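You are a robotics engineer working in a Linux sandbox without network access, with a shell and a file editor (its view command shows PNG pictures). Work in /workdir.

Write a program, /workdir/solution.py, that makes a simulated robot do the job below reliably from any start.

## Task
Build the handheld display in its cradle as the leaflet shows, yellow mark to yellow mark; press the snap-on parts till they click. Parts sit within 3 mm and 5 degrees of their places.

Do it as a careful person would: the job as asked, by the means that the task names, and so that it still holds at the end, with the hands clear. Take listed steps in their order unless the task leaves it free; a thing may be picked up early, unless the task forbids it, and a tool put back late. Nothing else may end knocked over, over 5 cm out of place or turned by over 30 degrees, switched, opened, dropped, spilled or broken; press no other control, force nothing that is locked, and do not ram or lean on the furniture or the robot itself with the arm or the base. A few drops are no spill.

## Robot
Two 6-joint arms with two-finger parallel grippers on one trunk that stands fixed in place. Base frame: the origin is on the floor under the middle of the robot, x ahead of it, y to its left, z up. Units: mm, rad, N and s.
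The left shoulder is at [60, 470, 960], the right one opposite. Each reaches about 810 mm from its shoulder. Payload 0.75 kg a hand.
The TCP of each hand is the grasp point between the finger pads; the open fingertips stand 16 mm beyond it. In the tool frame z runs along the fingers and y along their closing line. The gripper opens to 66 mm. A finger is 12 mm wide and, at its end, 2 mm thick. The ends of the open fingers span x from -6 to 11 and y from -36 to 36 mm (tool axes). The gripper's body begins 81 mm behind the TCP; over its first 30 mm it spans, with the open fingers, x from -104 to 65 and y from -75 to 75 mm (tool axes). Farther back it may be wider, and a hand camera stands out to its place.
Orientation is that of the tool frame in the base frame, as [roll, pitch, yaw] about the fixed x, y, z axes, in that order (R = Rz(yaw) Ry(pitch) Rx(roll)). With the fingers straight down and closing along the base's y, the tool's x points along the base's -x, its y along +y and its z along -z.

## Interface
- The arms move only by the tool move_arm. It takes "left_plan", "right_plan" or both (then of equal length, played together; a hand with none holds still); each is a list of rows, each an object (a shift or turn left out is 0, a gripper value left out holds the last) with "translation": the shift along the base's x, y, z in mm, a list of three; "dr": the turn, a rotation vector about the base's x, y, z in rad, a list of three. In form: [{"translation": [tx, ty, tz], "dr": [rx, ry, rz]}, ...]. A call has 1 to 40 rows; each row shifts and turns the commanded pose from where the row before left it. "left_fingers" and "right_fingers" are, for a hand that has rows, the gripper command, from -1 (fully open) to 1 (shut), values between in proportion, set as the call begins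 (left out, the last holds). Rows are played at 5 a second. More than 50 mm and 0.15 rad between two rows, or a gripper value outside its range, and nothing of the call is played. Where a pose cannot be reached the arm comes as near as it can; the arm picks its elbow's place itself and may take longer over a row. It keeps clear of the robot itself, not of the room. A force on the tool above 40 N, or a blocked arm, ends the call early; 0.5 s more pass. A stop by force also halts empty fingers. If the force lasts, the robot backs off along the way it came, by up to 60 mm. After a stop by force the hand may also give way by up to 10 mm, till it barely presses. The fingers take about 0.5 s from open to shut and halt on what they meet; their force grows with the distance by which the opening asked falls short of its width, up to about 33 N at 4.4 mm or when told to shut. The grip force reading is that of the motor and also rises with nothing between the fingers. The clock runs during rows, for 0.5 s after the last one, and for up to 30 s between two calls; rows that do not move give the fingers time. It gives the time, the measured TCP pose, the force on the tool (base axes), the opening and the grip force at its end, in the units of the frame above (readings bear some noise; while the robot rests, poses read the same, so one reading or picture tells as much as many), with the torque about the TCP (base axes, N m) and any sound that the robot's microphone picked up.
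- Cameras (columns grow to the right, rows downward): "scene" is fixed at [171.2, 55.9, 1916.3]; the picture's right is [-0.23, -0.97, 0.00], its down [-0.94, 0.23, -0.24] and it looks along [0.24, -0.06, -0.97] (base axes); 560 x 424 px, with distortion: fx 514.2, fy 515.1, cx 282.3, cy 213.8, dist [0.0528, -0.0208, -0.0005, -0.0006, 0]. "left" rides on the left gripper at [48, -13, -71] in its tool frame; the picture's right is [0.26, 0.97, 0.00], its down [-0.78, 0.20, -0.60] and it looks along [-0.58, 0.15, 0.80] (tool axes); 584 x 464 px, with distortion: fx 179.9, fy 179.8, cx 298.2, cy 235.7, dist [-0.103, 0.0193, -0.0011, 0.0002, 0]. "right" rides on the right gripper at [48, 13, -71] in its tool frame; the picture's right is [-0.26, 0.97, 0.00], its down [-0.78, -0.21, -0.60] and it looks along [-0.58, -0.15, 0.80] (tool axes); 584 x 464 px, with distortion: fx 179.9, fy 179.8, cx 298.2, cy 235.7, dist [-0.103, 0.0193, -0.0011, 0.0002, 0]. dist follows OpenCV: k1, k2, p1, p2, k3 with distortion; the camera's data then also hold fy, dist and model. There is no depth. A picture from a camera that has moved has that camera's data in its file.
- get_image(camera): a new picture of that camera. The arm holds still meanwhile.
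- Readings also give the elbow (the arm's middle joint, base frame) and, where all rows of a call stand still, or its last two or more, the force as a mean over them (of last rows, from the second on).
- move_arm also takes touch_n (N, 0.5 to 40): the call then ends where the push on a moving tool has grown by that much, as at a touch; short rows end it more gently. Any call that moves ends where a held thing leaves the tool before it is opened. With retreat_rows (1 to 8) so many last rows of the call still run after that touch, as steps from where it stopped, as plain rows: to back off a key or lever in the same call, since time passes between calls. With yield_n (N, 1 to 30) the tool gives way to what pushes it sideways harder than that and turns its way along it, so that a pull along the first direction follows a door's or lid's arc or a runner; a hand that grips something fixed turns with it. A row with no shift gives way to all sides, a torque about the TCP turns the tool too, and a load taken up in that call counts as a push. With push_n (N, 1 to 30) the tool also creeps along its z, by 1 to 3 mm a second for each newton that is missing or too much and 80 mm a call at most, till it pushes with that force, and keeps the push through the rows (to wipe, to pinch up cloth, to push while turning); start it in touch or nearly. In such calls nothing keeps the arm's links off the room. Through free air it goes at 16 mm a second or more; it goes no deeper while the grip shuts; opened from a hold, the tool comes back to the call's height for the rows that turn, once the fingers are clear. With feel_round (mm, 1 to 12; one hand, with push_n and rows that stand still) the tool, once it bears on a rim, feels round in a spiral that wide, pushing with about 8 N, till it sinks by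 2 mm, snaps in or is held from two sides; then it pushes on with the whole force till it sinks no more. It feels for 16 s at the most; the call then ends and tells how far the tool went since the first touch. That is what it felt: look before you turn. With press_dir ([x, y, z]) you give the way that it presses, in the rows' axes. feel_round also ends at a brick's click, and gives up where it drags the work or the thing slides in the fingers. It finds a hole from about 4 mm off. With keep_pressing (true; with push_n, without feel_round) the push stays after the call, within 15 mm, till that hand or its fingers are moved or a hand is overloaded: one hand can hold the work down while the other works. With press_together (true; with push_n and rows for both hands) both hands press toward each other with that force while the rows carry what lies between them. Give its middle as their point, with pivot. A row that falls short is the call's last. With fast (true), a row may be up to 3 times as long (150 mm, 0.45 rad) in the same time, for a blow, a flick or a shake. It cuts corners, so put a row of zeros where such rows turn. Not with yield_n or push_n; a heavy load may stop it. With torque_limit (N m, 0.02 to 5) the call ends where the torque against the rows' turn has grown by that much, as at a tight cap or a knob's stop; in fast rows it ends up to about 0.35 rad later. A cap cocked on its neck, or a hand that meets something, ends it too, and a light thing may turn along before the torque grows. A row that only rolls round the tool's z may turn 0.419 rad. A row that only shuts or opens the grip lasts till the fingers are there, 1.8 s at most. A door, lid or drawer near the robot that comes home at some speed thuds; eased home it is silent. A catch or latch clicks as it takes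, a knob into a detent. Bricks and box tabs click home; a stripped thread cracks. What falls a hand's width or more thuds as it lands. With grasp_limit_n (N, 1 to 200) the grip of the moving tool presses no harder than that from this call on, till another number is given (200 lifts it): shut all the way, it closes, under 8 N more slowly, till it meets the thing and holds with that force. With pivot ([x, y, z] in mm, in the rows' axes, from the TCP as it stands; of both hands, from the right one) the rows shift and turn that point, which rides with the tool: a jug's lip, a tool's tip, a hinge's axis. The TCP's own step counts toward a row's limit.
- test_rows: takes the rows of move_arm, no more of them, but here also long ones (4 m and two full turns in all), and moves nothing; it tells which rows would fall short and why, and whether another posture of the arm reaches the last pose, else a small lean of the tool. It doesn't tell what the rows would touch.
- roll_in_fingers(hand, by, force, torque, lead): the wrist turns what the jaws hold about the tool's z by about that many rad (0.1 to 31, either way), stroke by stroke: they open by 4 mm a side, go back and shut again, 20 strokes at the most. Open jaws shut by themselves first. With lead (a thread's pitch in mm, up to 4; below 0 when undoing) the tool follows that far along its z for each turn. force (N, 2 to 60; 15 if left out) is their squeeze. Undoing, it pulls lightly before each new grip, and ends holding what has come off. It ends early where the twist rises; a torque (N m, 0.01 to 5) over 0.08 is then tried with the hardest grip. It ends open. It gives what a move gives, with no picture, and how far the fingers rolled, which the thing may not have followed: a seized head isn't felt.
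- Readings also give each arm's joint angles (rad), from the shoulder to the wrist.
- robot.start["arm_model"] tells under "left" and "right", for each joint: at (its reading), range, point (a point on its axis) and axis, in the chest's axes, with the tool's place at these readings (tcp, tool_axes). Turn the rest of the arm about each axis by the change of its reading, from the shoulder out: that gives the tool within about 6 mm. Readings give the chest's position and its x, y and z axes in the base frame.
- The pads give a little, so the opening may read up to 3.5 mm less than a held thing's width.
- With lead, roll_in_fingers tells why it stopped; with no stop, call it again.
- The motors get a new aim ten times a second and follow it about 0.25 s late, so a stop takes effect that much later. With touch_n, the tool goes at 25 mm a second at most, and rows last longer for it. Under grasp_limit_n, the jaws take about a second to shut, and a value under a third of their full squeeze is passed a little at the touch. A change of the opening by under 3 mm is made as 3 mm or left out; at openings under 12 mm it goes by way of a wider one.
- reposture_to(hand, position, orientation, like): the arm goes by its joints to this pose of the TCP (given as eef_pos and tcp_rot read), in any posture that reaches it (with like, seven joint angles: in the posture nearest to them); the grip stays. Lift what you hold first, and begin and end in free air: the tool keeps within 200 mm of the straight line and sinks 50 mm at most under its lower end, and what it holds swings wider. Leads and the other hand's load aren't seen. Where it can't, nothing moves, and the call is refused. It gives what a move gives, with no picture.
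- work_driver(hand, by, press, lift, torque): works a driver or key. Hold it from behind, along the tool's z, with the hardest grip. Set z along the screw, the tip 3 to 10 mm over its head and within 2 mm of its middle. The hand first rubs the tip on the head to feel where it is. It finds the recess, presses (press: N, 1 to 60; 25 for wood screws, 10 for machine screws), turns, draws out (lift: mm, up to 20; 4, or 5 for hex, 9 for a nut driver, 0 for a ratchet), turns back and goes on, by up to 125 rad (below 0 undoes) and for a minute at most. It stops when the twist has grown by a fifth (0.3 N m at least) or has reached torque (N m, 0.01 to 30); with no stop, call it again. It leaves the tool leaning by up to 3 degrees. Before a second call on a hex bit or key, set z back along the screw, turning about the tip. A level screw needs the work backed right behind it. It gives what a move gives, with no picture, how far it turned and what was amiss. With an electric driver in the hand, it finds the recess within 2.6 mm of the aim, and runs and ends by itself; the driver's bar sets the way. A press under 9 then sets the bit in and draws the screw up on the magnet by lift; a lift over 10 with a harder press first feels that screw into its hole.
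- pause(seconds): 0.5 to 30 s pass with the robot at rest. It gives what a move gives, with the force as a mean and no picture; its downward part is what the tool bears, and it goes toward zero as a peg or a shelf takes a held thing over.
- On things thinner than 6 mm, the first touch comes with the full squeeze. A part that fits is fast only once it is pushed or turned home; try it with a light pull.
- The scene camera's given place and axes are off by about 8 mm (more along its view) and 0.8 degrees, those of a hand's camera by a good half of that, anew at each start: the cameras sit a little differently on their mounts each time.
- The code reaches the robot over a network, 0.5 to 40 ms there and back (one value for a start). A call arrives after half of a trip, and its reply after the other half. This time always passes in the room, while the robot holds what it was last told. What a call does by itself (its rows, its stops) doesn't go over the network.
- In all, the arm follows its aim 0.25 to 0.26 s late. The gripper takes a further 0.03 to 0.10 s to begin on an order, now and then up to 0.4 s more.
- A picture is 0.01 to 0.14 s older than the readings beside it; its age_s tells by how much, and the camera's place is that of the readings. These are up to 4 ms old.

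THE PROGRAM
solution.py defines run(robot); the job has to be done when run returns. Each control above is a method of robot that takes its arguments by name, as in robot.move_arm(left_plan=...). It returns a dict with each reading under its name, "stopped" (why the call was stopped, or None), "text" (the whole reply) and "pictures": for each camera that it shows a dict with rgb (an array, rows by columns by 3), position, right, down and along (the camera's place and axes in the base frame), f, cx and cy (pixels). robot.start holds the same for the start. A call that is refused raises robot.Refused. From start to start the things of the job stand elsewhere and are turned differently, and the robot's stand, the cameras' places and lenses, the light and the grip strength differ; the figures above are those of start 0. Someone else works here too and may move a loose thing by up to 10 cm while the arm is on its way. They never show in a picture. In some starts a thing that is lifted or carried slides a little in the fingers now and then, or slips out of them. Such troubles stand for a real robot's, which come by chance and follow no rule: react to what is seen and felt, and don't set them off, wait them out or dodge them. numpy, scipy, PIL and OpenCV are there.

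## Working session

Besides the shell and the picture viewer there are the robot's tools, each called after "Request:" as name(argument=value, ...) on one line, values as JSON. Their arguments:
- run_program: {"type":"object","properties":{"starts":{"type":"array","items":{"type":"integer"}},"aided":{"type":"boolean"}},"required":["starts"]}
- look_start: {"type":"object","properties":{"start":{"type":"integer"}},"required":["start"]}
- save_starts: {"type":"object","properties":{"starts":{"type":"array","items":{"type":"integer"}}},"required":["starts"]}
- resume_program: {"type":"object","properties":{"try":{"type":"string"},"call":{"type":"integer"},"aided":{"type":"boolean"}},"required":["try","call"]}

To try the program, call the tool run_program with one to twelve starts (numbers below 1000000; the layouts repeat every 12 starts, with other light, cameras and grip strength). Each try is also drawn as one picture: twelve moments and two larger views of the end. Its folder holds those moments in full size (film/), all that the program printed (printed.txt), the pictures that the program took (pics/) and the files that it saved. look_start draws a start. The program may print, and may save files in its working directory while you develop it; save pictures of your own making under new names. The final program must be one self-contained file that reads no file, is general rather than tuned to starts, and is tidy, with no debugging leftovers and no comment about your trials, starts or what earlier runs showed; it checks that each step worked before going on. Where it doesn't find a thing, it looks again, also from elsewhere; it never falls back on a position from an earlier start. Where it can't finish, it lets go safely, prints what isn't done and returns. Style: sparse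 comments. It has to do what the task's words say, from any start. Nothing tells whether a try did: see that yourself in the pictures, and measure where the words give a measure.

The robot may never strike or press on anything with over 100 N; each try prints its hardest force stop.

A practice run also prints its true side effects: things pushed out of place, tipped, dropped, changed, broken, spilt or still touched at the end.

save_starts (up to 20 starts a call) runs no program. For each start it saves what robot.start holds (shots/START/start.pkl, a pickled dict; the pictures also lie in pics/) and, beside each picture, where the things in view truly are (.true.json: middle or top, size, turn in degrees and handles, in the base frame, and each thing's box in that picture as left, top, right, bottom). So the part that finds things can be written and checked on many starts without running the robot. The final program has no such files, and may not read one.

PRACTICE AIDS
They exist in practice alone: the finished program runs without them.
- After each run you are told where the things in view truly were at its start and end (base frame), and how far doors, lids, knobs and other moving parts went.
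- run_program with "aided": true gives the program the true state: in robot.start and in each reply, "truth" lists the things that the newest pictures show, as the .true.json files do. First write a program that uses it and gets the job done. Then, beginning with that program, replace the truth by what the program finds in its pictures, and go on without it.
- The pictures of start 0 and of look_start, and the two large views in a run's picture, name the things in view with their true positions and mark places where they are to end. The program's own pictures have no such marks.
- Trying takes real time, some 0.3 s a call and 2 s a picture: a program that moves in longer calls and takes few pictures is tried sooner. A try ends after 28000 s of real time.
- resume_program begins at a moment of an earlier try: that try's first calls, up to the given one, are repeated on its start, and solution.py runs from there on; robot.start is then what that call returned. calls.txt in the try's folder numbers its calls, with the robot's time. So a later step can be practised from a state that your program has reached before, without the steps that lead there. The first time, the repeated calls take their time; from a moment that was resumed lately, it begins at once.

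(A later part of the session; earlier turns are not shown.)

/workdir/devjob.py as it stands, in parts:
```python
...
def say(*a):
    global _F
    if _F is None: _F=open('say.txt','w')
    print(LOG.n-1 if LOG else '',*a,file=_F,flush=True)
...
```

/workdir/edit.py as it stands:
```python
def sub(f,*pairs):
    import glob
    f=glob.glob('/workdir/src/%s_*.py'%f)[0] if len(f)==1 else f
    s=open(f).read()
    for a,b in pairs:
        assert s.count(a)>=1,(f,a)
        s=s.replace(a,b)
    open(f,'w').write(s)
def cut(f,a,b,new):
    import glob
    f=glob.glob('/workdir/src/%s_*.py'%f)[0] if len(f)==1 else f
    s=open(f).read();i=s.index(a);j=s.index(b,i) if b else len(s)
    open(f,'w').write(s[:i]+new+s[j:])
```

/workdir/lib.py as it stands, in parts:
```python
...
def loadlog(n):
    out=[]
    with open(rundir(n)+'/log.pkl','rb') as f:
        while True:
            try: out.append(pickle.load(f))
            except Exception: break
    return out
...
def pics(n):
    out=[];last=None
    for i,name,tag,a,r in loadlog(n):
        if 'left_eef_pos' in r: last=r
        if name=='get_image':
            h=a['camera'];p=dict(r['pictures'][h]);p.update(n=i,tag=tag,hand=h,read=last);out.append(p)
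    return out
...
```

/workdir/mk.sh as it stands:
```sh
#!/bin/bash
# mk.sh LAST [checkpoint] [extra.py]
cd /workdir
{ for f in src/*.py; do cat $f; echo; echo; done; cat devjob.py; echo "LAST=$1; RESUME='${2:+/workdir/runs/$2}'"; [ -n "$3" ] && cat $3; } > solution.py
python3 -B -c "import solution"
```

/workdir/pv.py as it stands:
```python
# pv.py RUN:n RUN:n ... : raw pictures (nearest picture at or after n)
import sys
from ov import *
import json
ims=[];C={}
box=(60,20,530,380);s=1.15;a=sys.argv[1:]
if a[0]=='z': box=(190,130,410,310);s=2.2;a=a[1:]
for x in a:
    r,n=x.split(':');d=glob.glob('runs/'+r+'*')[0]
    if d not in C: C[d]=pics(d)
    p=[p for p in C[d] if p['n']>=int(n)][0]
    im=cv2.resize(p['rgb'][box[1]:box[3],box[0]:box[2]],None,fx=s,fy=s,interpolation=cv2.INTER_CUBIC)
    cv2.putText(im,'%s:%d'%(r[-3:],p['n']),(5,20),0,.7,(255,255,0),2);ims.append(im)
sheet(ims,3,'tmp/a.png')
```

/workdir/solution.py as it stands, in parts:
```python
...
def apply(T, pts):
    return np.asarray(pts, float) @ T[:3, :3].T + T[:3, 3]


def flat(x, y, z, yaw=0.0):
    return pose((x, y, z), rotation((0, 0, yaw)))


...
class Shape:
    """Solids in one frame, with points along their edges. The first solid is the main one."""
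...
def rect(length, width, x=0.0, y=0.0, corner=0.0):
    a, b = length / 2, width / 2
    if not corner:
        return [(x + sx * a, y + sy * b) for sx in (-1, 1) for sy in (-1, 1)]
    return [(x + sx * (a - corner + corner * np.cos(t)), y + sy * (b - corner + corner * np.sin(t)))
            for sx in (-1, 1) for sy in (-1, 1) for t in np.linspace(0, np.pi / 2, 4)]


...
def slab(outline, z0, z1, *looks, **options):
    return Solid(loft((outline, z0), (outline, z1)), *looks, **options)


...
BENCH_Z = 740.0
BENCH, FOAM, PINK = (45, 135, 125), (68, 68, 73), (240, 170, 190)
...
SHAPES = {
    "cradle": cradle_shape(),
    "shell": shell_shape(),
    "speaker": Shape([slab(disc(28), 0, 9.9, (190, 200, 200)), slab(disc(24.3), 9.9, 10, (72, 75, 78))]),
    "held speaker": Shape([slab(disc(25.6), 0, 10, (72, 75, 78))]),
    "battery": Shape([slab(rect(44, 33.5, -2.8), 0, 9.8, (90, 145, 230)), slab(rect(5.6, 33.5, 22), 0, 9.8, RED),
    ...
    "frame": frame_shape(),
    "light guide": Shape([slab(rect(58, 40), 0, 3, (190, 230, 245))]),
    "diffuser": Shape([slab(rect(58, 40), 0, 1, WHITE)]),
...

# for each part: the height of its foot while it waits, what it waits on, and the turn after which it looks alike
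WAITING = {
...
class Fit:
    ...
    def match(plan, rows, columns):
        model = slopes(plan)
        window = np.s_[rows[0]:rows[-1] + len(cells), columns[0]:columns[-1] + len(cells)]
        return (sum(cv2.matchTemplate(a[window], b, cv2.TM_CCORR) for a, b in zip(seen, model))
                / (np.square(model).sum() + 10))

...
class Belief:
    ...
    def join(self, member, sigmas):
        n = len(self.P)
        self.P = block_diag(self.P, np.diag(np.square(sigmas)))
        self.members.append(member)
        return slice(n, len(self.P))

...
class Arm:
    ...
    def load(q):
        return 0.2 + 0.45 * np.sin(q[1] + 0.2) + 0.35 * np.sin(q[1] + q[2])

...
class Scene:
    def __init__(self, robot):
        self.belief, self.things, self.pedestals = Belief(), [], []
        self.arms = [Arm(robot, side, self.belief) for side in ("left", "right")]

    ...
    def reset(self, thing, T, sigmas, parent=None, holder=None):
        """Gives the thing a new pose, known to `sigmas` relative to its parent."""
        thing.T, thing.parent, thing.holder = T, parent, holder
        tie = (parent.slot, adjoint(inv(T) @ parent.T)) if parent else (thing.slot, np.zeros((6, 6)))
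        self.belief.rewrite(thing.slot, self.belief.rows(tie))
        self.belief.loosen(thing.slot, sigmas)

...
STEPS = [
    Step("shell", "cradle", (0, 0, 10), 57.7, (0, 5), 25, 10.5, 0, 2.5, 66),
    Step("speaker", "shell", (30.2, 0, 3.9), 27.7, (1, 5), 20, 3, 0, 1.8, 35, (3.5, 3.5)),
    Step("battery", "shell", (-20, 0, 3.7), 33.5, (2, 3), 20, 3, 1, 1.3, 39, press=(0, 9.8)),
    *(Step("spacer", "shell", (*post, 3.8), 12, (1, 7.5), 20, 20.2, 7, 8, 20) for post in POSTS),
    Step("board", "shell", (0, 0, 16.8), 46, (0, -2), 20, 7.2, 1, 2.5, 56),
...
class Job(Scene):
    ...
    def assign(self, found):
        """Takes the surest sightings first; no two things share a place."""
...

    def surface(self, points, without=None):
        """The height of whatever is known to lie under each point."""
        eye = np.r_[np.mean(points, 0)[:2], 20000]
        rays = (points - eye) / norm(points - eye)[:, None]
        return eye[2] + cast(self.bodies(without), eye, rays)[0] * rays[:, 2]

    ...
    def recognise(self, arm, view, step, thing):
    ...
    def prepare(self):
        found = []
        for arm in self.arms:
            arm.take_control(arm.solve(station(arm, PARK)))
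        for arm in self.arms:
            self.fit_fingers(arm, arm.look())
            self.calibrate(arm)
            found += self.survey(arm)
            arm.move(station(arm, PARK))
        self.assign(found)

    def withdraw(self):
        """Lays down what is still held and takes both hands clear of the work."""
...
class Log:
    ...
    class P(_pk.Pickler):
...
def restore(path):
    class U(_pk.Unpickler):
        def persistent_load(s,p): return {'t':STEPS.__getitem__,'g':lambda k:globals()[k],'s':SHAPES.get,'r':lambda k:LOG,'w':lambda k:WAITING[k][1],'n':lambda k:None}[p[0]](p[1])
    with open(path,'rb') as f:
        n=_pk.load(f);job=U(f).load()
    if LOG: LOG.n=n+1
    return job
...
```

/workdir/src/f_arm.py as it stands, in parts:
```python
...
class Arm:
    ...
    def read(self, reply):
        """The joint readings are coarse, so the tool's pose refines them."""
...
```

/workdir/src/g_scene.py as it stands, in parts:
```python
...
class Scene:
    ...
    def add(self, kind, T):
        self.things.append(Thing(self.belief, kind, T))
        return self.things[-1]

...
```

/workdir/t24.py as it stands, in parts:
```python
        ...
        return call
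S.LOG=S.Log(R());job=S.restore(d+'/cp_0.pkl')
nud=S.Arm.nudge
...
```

```bash
cd /workdir && python3 - <<'E'
from lib import *
import glob
np.set_printoptions(precision=1,suppress=True,linewidth=200)
def rel(h,t):
    a=np.radians(h['yaw']);d=np.array(t['centre'][:2])-h['centre'][:2]
    return (round(d@(np.cos(a),np.sin(a))),round(d@(-np.sin(a),np.cos(a))),round(t['yaw']-h['yaw']))
done=set()
for d in sorted(glob.glob('runs/039*')+glob.glob('runs/034_start14[4567]')):
    S=open(d+'/say.txt').read()
    L=loadlog(d);H={}
    for e in L:
        for t in e[4].get('truth',[]):
            if t['name'] in('panel holder','peg holder','display leaflet') or 'cradle' in t['name']:
                H.setdefault(t['name'],t)
                if t['name'] not in done: done.add(t['name']);print(t)
    T=[t for t in L[0][4]['truth'] if 'yaw' in t]
    for h,names in (('panel holder',('board','frame','guide','diffuser','screen','bezel')),('peg holder',('spacer','cap'))):
        if h in H: print(d[-3:],H[h]['centre'],H[h]['yaw'],H[h]['size'],[(t['name'].split()[-1][:3],*rel(H[h],t)) for t in T if any(n in t['name'] for n in names)])
    print('   leaflet',H.get('display leaflet'))
    del L
E
```

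```text
   leaflet None
   leaflet None
   leaflet None
   leaflet None
   leaflet None
   leaflet None
   leaflet None
   leaflet None
   leaflet None
{'name': 'panel holder', 'centre': [485.0, 334.0, 748.0], 'size': [284.0, 244.0, 17.0], 'yaw': -76.0, 'tilt': 0, 'foot_top_z': [740.0, 757.0]}
{'name': 'peg holder', 'centre': [661.0, -257.0, 745.0], 'size': [208.0, 96.0, 11.0], 'yaw': -105.0, 'tilt': 0, 'foot_top_z': [740.0, 751.0]}
{'name': 'display leaflet', 'centre': [795.0, 84.0, 873.0], 'size': [420.0, 193.0, 265.0], 'yaw': -91.0, 'tilt': 0, 'foot_top_z': [740.0, 1005.0]}
153 [485.0, 334.0, 748.0] -76.0 [284.0, 244.0, 17.0] [('boa', -50, -85, 2), ('gui', -92, 0, -3), ('dif', 0, 0, 0), ('scr', 92, -1, 3), ('fra', 95, -86, 0), ('bez', 0, 84, 0)]
153 [661.0, -257.0, 745.0] -105.0 [208.0, 96.0, 11.0] [('cap', 78, 26, 0)]
   leaflet {'name': 'display leaflet', 'centre': [795.0, 84.0, 873.0], 'size': [420.0, 193.0, 265.0], 'yaw': -91.0, 'tilt': 0, 'foot_top_z': [740.0, 1005.0]}
154 [535.0, 299.0, 748.0] -103.0 [284.0, 244.0, 17.0] [('boa', -50, -85, 2), ('gui', -92, -1, -3), ('dif', 0, 0, 0), ('scr', 91, 0, 3), ('fra', 95, -86, 0), ('bez', 0, 84, 0)]
154 [649.0, -306.0, 745.0] -92.0 [208.0, 96.0, 11.0] [('cap', 77, 25, 0)]
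   leaflet {'name': 'display leaflet', 'centre': [819.0, -10.0, 873.0], 'size': [420.0, 193.0, 265.0], 'yaw': -90.0, 'tilt': 0, 'foot_top_z': [740.0, 1005.0]}
   leaflet None
```

```bash
cd /workdir && cat ov.py replay.py lib.py | head -120; python3 pv.py 039_start153:18 039_start153:40 039_start153:1426 039_start149:711 039_start151:459 039_start153:1223
```

```text
# ov.py rundir n1 n2 ... : overlays of fits
import sys
from replay import *
def fits(d):
    F=[]
    with open(d+'/fits.pkl','rb') as f:
        while True:
            try: F.append(pickle.load(f))
            except Exception: break
    return F
if __name__=='__main__':
    d=glob.glob('runs/'+sys.argv[1]+'*')[0];F=fits(d);P={p['n']:p for p in pics(d)}
    a=sys.argv[2:];s=2;box=(110,80,470,350);dots=True;cols=2
    if a[0]=='z': s=4;box=(210,180,390,320);a=a[1:]
    if a[0]=='m': s=3;box=(180,150,420,330);a=a[1:]
    if a[0]=='f': s=1.3;box=(0,0,584,400);a=a[1:]
    if a[0]=='n': dots=False;a=a[1:]
    ims=[]
    for n in map(int,a):
        im=cv2.resize((255*(P[n]['rgb'][box[1]:box[3],box[0]:box[2]]/255.)**.85).astype(np.uint8),None,fx=s,fy=s,interpolation=cv2.INTER_CUBIC)
        for e in F:
            if e[0]==n and dots:
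                for u,g in zip(e[4],e[5]): cv2.circle(im,tuple((((u-box[:2]+.5)*s-.5)*8).astype(int).tolist()),6,(0,255,0) if g>.5 else (255,0,255),-1,cv2.LINE_AA,3)
        cv2.putText(im,str(n),(5,20),0,.7,(255,255,0),2);ims.append(im)
    sheet(ims,2,'tmp/a.png')
from devtools import *
import time
class Fake:
    def __init__(s,d):
        s.L=loadlog(d);s.start=s.L[0][4];s.P=pics(d)
    def get_image(s,camera): return {'pictures':{camera:s.cur},'text':''}
    def goto(s,arm,p): s.cur=p;arm.read(p['read']);return arm.look()
import numpy as np, cv2, json, pickle
from scipy.spatial.transform import Rotation as Rot
def loadcam(p):
    d=json.load(open(p.replace('.png','.json')))
    d['rgb']=cv2.imread(p)[:,:,::-1].copy()
    return d
def KD(c):
    return np.array([[c['f'],0,c['cx']],[0,c['fy'],c['cy']],[0,0,1.]]),np.array(c['dist'],float)
def camR(c):
    return np.array([c['right'],c['down'],c['along']],float).T
def ray(c,uv):
    K,D=KD(c)
    p=cv2.undistortPointsIter(np.array(uv,float).reshape(-1,1,2),K,D,None,None,(cv2.TERM_CRITERIA_COUNT,50,0)).reshape(-1,2)
    return np.c_[p,np.ones(len(p))]@camR(c).T
def onz(c,uv,z):
    r=ray(c,uv);o=np.array(c['position'])
    return o+r*((z-o[2])/r[:,2])[:,None]
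def proj(c,P):
    K,D=KD(c)
    q=(np.array(P,float).reshape(-1,3)-np.array(c['position']))@camR(c)
    return cv2.projectPoints(q,np.zeros(3),np.zeros(3),K,D)[0].reshape(-1,2)
import glob
def rundir(n):
    return sorted(glob.glob('/workdir/runs/%03d_*'%n))[0] if isinstance(n,int) else n
def loadlog(n):
    out=[]
    with open(rundir(n)+'/log.pkl','rb') as f:
        while True:
            try: out.append(pickle.load(f))
            except Exception: break
    return out
def Rm(rpy): return Rot.from_euler('xyz',rpy).as_matrix()
def sheet(ims,cols,path,scale=1):
    ims=[cv2.resize(i,None,fx=scale,fy=scale,interpolation=cv2.INTER_CUBIC) if scale!=1 else i for i in ims]
    h=max(i.shape[0] for i in ims);w=max(i.shape[1] for i in ims)
    rows=(len(ims)+cols-1)//cols
    o=np.zeros((rows*h,cols*w,3),np.uint8)
    for k,i in enumerate(ims): o[k//cols*h:k//cols*h+i.shape[0],k%cols*w:k%cols*w+i.shape[1]]=i
    cv2.imwrite(path,o[:,:,::-1])
def plot(panels,path,W=1500,H=170):
    cols=[(0,0,200),(200,0,0),(0,140,0),(0,140,200),(160,0,160),(90,90,90)]
    out=[]
    for P in panels:
        im=np.full((H,W,3),255,np.uint8)
        P=[np.array(s,float) for s in P]; P=[np.c_[np.arange(len(s)),s] if s.ndim==1 else s for s in P]
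        A=np.vstack(P);lo=np.nanmin(A,0);hi=np.nanmax(A,0)+1e-9
        f=lambda s:np.c_[50+(s[:,0]-lo[0])/(hi[0]-lo[0])*(W-60),H-8-(s[:,1]-lo[1])/(hi[1]-lo[1])*(H-16)]
        st=10**np.floor(np.log10((hi[1]-lo[1])/2.0));st*= 1 if (hi[1]-lo[1])/st<8 else 2 if (hi[1]-lo[1])/st<14 else 5
        for v in np.arange(np.ceil(lo[1]/st)*st,hi[1],st):
            y=int(f(np.array([[0,v]]))[0,1]);cv2.line(im,(50,y),(W,y),(220,220,220));cv2.putText(im,'%g'%round(v,4),(2,y+4),0,0.4,(0,0,0))
        for s,c in zip(P,cols):
            q=f(s).astype(np.int32);cv2.polylines(im,[q],False,c,1,cv2.LINE_AA)
            for x in q: cv2.circle(im,tuple(map(int,x)),1,c,-1)
        im[-1]=0;out.append(im)
    cv2.imwrite(path,np.vstack(out))
def pics(n):
    out=[];last=None
    for i,name,tag,a,r in loadlog(n):
        if 'left_eef_pos' in r: last=r
        if name=='get_image':
            h=a['camera'];p=dict(r['pictures'][h]);p.update(n=i,tag=tag,hand=h,read=last);out.append(p)
    return out
def crop(im,x0,y0,x1,y1,s=3,gamma=1.0,grid=20):
    c=im[y0:y1,x0:x1]
    c=(255*(c/255.)**gamma).astype(np.uint8)
    c=cv2.resize(c,None,fx=s,fy=s,interpolation=cv2.INTER_CUBIC)
    if grid:
        for x in range(-(-x0//grid)*grid,x1,grid):
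            X=int((x-x0+.5)*s);cv2.line(c,(X,0),(X,6),(255,255,0));cv2.putText(c,str(x),(X-10,17),0,.35,(255,255,0))
        for y in range(-(-y0//grid)*grid,y1,grid):
            Y=int((y-y0+.5)*s);cv2.line(c,(0,Y),(6,Y),(255,255,0));cv2.putText(c,str(y),(8,Y+4),0,.35,(255,255,0))
    return c
```

View /workdir/tmp/a.png

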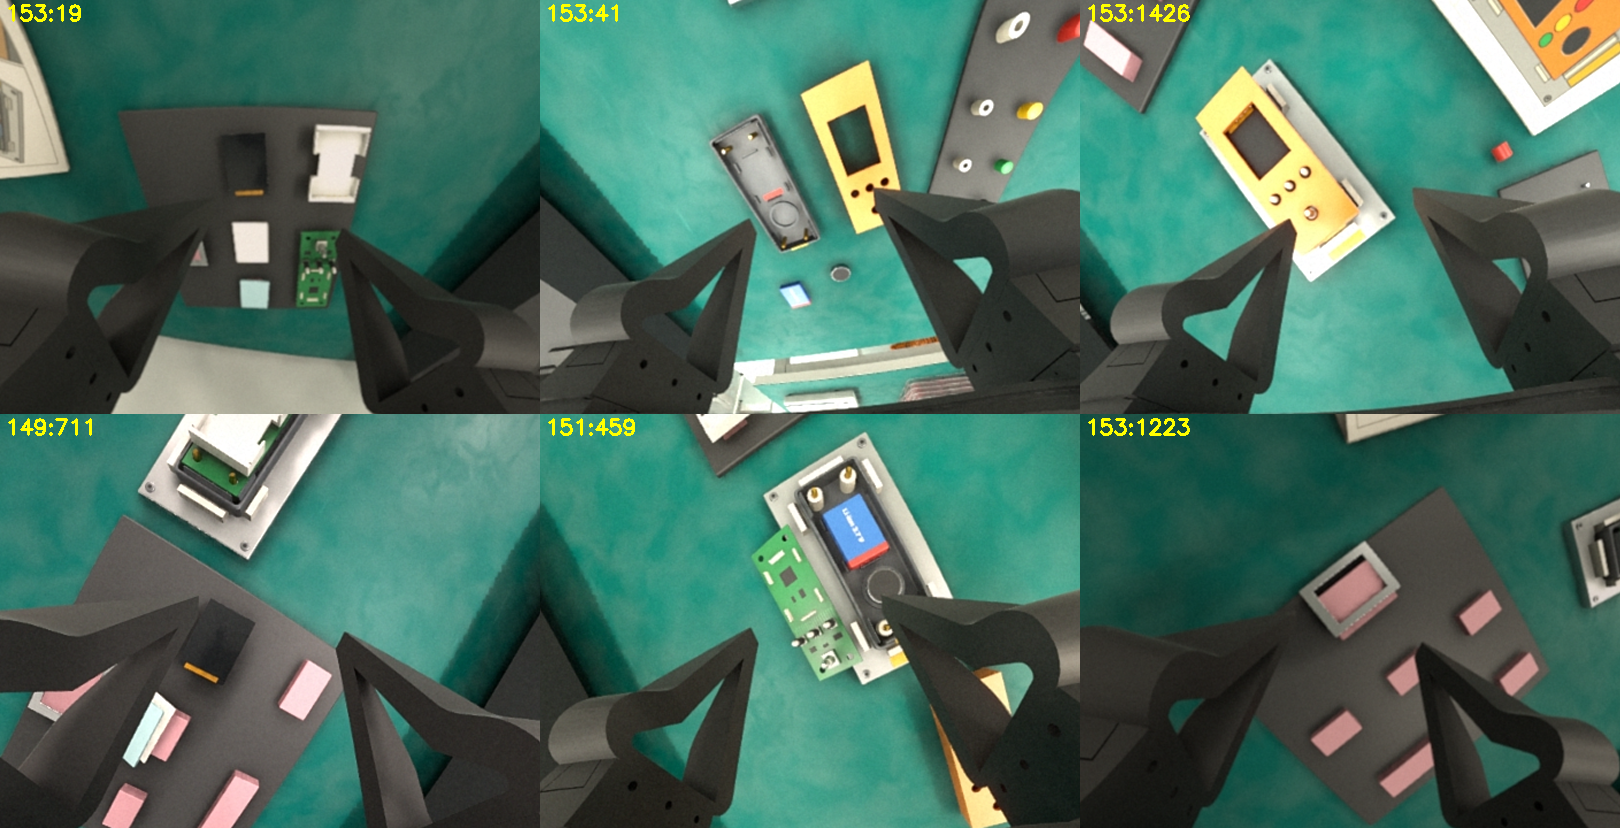

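```bash
cd /workdir && cat > ds.py <<'E'
# builds tmp/ds/*.pkl : pictures taken while searching, with readings and truth
from lib import *
import re,os,sys
KEY={'knob':'wheel','red cap':'red key','yellow cap':'yellow key','green cap':'green key','cover':'front cover','shell':'back shell','screen':'black screen'}
KINDS=['shell','speaker','battery']+['spacer']*4+['board','frame','light guide','diffuser','screen','bezel','cover','red cap','yellow cap','green cap','knob']
os.makedirs('tmp/ds',exist_ok=True)
for d in sorted(sum([glob.glob('runs/'+a+'*') for a in sys.argv[1:]],[])):
    L=loadlog(d);P={p['n']:p for p in pics(d)};E={e[0]:e for e in L};k=0;out=[];count={}
    for l in open(d+'/say.txt'):
        m=re.match(r'(\d+) CHECKPOINT (\d+)',l)
        if m: k=int(m.group(2))
        m=re.match(r'(\d+)   sight',l)
        if m:
            n=int(m.group(1));count[k]=count.get(k,0)+1
            if count[k]<=7 and n in P:
                out.append((k,P[n],[t for t in E[n][4].get('truth',[]) if KEY.get(KINDS[k],KINDS[k]) in t['name'] and 'yaw' in t]))
    st=dict(L[0][4])
    if out: pickle.dump((d,out),open('tmp/ds/%s.pkl'%d[5:],'wb'))
    print(d,count)
E
python3 ds.py 039 034_start14[2-7] 034_start136
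python3 - <<'E'
import sys; sys.path.insert(0,'/workdir')
from edit import *
sub('c',('''# for each part: the height''','''# the two holders' plates, and where on them the parts wait
HOLDERS = [
    (Shape([slab(rect(284, 244), 0, 5, FOAM)], 10), {"board": (-50, -85), "frame": (95, -85), "light guide": (-92, 0),
                                                    "diffuser": (0, 0), "screen": (92, 0), "bezel": (0, 85)}),
    (Shape([slab(rect(208, 96), 0, 6, FOAM)], 10), {"red cap": (-78, 25), "yellow cap": (-26, 25), "green cap": (26, 25),
                                                   "knob": (78, 25)})]

# for each part: the height'''))
sub('g',("self.pedestals","self.fixtures"))
sub('h',("self.pedestals","self.fixtures"),
('''    def surface(self, points''','''    def place_holders(self):
        for plate, places in HOLDERS:
            pairs = [(complex(*places[t.kind]), complex(*t.T[:2, 3])) for t in self.things if t.kind in places]
            if len(pairs) > 1:
                model, seen = np.transpose(pairs)
                yaw = np.angle(np.vdot(model - model.mean(), seen - seen.mean()))
                middle = seen.mean() - model.mean() * np.exp(1j * yaw)
                self.fixtures.append((plate, flat(middle.real, middle.imag, BENCH_Z, yaw)))

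    def surface(self, points'''),
("        self.assign(found)\n","        self.assign(found)\n        self.place_holders()\n"))
E
cat > ev.py <<'E'
# ev.py [filter...] : offline recognise on the search pictures
import sys,time,os,importlib
from lib import *
import solution as S
from multiprocessing import Pool
S.say=lambda *a:None
class Fk:
    def get_image(s,camera): return {'pictures':{camera:s.cur},'text':''}
def state(d,k):
    S.LOG=None;J=S.restore(d+'/cp_%d.pkl'%k)
    if hasattr(J,'pedestals'):
        J0=S.restore(d+'/cp_0.pkl');J0.fixtures=J0.pedestals;J0.place_holders();J.fixtures=J0.fixtures
    step=S.STEPS[k];thing=next(t for t in J.things if t.kind==step.kind and not t.parent)
    J.reset(thing,S.flat(0,0,0),np.zeros(6));return J,step,thing
def look(J,p):
    arm=J.arms[p['hand']=='right'];arm.robot=Fk();arm.robot.cur=p;arm.read(p['read']);return arm,arm.look()
def cls(t,kind):
    a=t.get('tilt',0);return kind if a<50 or kind=='spacer' and a>130 or kind in('light guide','diffuser') else ('tipped ' if a<130 else 'flipped ')+kind
def label(J,thing,kind,T,truth,base):
    c=S.apply(T,(0,0,S.SHAPES[kind].face/2))
    for t in truth:
        if np.hypot(*(c[:2]-t['centre'][:2]))<12 and not any(np.hypot(*(o.T[:2,3]-t['centre'][:2]))<7 for o in J.things if o is not thing and o.kind==base):
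            return ('T' if cls(t,base)==kind else 'c')+('%+d'%round(S.apply(T,(S.SHAPES[kind].low+S.SHAPES[kind].high)/2)[2]-t['centre'][2]))
    return 'x'
def items(filters):
    for f in sorted(glob.glob('tmp/ds/*.pkl')):
        d,out=pickle.load(open(f,'rb'))
        for k,p,truth in out:
            tag='%s:%d:%s'%(d[-3:],p['n'],S.STEPS[k].kind.replace(' ','_'))
            if not filters or any(x in tag for x in filters): yield tag,d,k,p,truth
def one(a):
    tag,d,k,p,truth=a;J,step,thing=state(d,k);arm,v=look(J,p);t=time.time()
    found=J.recognise(arm,v,step,thing);seen=[];txt=[]
    for s in found:
        l=label(J,thing,s.kind,s.T,truth,step.kind);key=l[0] if l!='x' else None
        if key in seen and key or len(txt)>3: continue
        seen.append(key);txt.append('%s %.2f%s'%(l,s.mark,'' if l[0]=='T' else ' %s%s'%(s.kind[:3],'' if l!='x' else s.T[:3,3].round().astype(int).tolist())))
    tt=[t for t in truth if not any(np.hypot(*(o.T[:2,3]-t['centre'][:2]))<7 for o in J.things if o is not thing and o.kind==step.kind)]
    return '%s %.0fs %s | %s'%(tag,time.time()-t,'t%d'%tt[0].get('tilt',0) if tt else 'unseen',' '.join(txt))
if __name__=='__main__':
    with Pool(2) as P:
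        for r in P.imap(one,items(sys.argv[1:])): print(r,flush=True)
E
./mk.sh 18; time python3 ev.py > tmp/ev0.txt; wc -l tmp/ev0.txt; awk '{s+=$2} END{print s}' tmp/ev0.txt
```

```text
runs/034_start136 {1: 2}
runs/034_start142 {15: 6, 16: 2}
runs/034_start143 {1: 2}
runs/034_start144 {10: 17}
runs/034_start145 {10: 14}
runs/034_start146 {8: 2, 10: 2}
runs/034_start147 {6: 19}
runs/039_start148 {2: 2, 9: 2, 13: 2, 15: 31}
runs/039_start149 {2: 2, 4: 14, 9: 26, 10: 30, 12: 6, 13: 4, 17: 35}
runs/039_start150 {1: 34}
runs/039_start151 {2: 2, 5: 2, 7: 18}
runs/039_start152 {3: 2, 4: 4, 7: 18}
runs/039_start153 {0: 4, 3: 2, 9: 4, 12: 21, 13: 2, 14: 22}
runs/039_start154 {0: 4, 1: 2, 4: 2, 11: 18}
runs/039_start155 {0: 4, 6: 2, 8: 2, 9: 2, 12: 2, 16: 29}
2 tmp/ev0.txt
23
real	0m14.097s
user	0m20.592s
sys	0m0.290s
```

```bash
cd /workdir && ls && wc -l src/*.py && cat ev.py && cat ds.py && cat mk.sh
```

```text
armfit.py
calib8.py
cmp.py
devjob.py
devlog.py
devtools.py
ds.py
e1.py
e2.py
edit.py
ev.py
exp1.py
exp10.py
exp11.py
exp12.py
exp13.py
exp14.py
exp15.py
exp16.py
exp17.py
exp18.py
exp19.py
exp2.py
exp20.py
exp3.py
exp4.py
exp5.py
exp6.py
exp7.py
exp8.py
exp9.py
fing1.py
fing2.py
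fing3.py
kin.py
lib.py
m_cover.py
m_rest.py
m_shell.py
mdl.py
mk.sh
ov.py
pics
plot3.py
plot5.py
pv.py
pz.py
r1.py
r2.py
r3.py
r4.py
r5.py
replay.py
rs.py
runs
shots
show.py
solution.py
src
start0
t1.py
t10.py
t11.py
t12.py
t13.py
t14.py
t15.py
t16.py
t17.py
t18.py
t19.py
t2.py
t20.py
t21.py
t22.py
t23.py
t24.py
t25.py
t26.py
t27.py
t28.py
t29.py
t3.py
t30.py
t31.py
t32.py
t33.py
t34.py
t35.py
t36.py
t37.py
t38.py
t39.py
t4.py
t40.py
t41.py
t42.py
t43.py
t44.py
t45.py
t45.sh
t46.py
t47.py
t48.py
t49.py
t5.py
t50.py
t51.py
t52.py
t6.py
t7.py
t8.py
t9.py
tmp
   94 src/a_head.py
   97 src/b_solids.py
  156 src/c_parts.py
  302 src/d_vision.py
   37 src/e_belief.py
  290 src/f_arm.py
  123 src/g_scene.py
  774 src/h_job.py
 1873 total
# ev.py [filter...] : offline recognise on the search pictures
import sys,time,os,importlib
from lib import *
import solution as S
from multiprocessing import Pool
S.say=lambda *a:None
class Fk:
    def get_image(s,camera): return {'pictures':{camera:s.cur},'text':''}
def state(d,k):
    S.LOG=None;J=S.restore(d+'/cp_%d.pkl'%k)
    if hasattr(J,'pedestals'):
        J0=S.restore(d+'/cp_0.pkl');J0.fixtures=J0.pedestals;J0.place_holders();J.fixtures=J0.fixtures
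    step=S.STEPS[k];thing=next(t for t in J.things if t.kind==step.kind and not t.parent)
    J.reset(thing,S.flat(0,0,0),np.zeros(6));return J,step,thing
def look(J,p):
    arm=J.arms[p['hand']=='right'];arm.robot=Fk();arm.robot.cur=p;arm.read(p['read']);return arm,arm.look()
def cls(t,kind):
    a=t.get('tilt',0);return kind if a<50 or kind=='spacer' and a>130 or kind in('light guide','diffuser') else ('tipped ' if a<130 else 'flipped ')+kind
def label(J,thing,kind,T,truth,base):
    c=S.apply(T,(0,0,S.SHAPES[kind].face/2))
    for t in truth:
        if np.hypot(*(c[:2]-t['centre'][:2]))<12 and not any(np.hypot(*(o.T[:2,3]-t['centre'][:2]))<7 for o in J.things if o is not thing and o.kind==base):
            return ('T' if cls(t,base)==kind else 'c')+('%+d'%round(S.apply(T,(S.SHAPES[kind].low+S.SHAPES[kind].high)/2)[2]-t['centre'][2]))
    return 'x'
def items(filters):
    for f in sorted(glob.glob('tmp/ds/*.pkl')):
        d,out=pickle.load(open(f,'rb'))
        for k,p,truth in out:
            tag='%s:%d:%s'%(d[-3:],p['n'],S.STEPS[k].kind.replace(' ','_'))
            if not filters or any(x in tag for x in filters): yield tag,d,k,p,truth
def one(a):
    tag,d,k,p,truth=a;J,step,thing=state(d,k);arm,v=look(J,p);t=time.time()
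    found=J.recognise(arm,v,step,thing);seen=[];txt=[]
    for s in found:
        l=label(J,thing,s.kind,s.T,truth,step.kind);key=l[0] if l!='x' else None
        if key in seen and key or len(txt)>3: continue
        seen.append(key);txt.append('%s %.2f%s'%(l,s.mark,'' if l[0]=='T' else ' %s%s'%(s.kind[:3],'' if l!='x' else s.T[:3,3].round().astype(int).tolist())))
    tt=[t for t in truth if not any(np.hypot(*(o.T[:2,3]-t['centre'][:2]))<7 for o in J.things if o is not thing and o.kind==step.kind)]
    return '%s %.0fs %s | %s'%(tag,time.time()-t,'t%d'%tt[0].get('tilt',0) if tt else 'unseen',' '.join(txt))
if __name__=='__main__':
    with Pool(2) as P:
        for r in P.imap(one,items(sys.argv[1:])): print(r,flush=True)
# builds tmp/ds/*.pkl : pictures taken while searching, with readings and truth
from lib import *
import re,os,sys
KEY={'knob':'wheel','red cap':'red key','yellow cap':'yellow key','green cap':'green key','cover':'front cover','shell':'back shell','screen':'black screen'}
KINDS=['shell','speaker','battery']+['spacer']*4+['board','frame','light guide','diffuser','screen','bezel','cover','red cap','yellow cap','green cap','knob']
os.makedirs('tmp/ds',exist_ok=True)
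for d in sorted(sum([glob.glob('runs/'+a+'*') for a in sys.argv[1:]],[])):
    L=loadlog(d);P={p['n']:p for p in pics(d)};E={e[0]:e for e in L};k=0;out=[];count={}
    for l in open(d+'/say.txt'):
        m=re.match(r'(\d+) CHECKPOINT (\d+)',l)
        if m: k=int(m.group(2))
        m=re.match(r'(\d+)   sight',l)
        if m:
            n=int(m.group(1));count[k]=count.get(k,0)+1
            if count[k]<=7 and n in P:
                out.append((k,P[n],[t for t in E[n][4].get('truth',[]) if KEY.get(KINDS[k],KINDS[k]) in t['name'] and 'yaw' in t]))
    st=dict(L[0][4])
    if out: pickle.dump((d,out),open('tmp/ds/%s.pkl'%d[5:],'wb'))
    print(d,count)
#!/bin/bash
# mk.sh LAST [checkpoint] [extra.py]
cd /workdir
{ for f in src/*.py; do cat $f; echo; echo; done; cat devjob.py; echo "LAST=$1; RESUME='${2:+/workdir/runs/$2}'"; [ -n "$3" ] && cat $3; } > solution.py
python3 -B -c "import solution"
```

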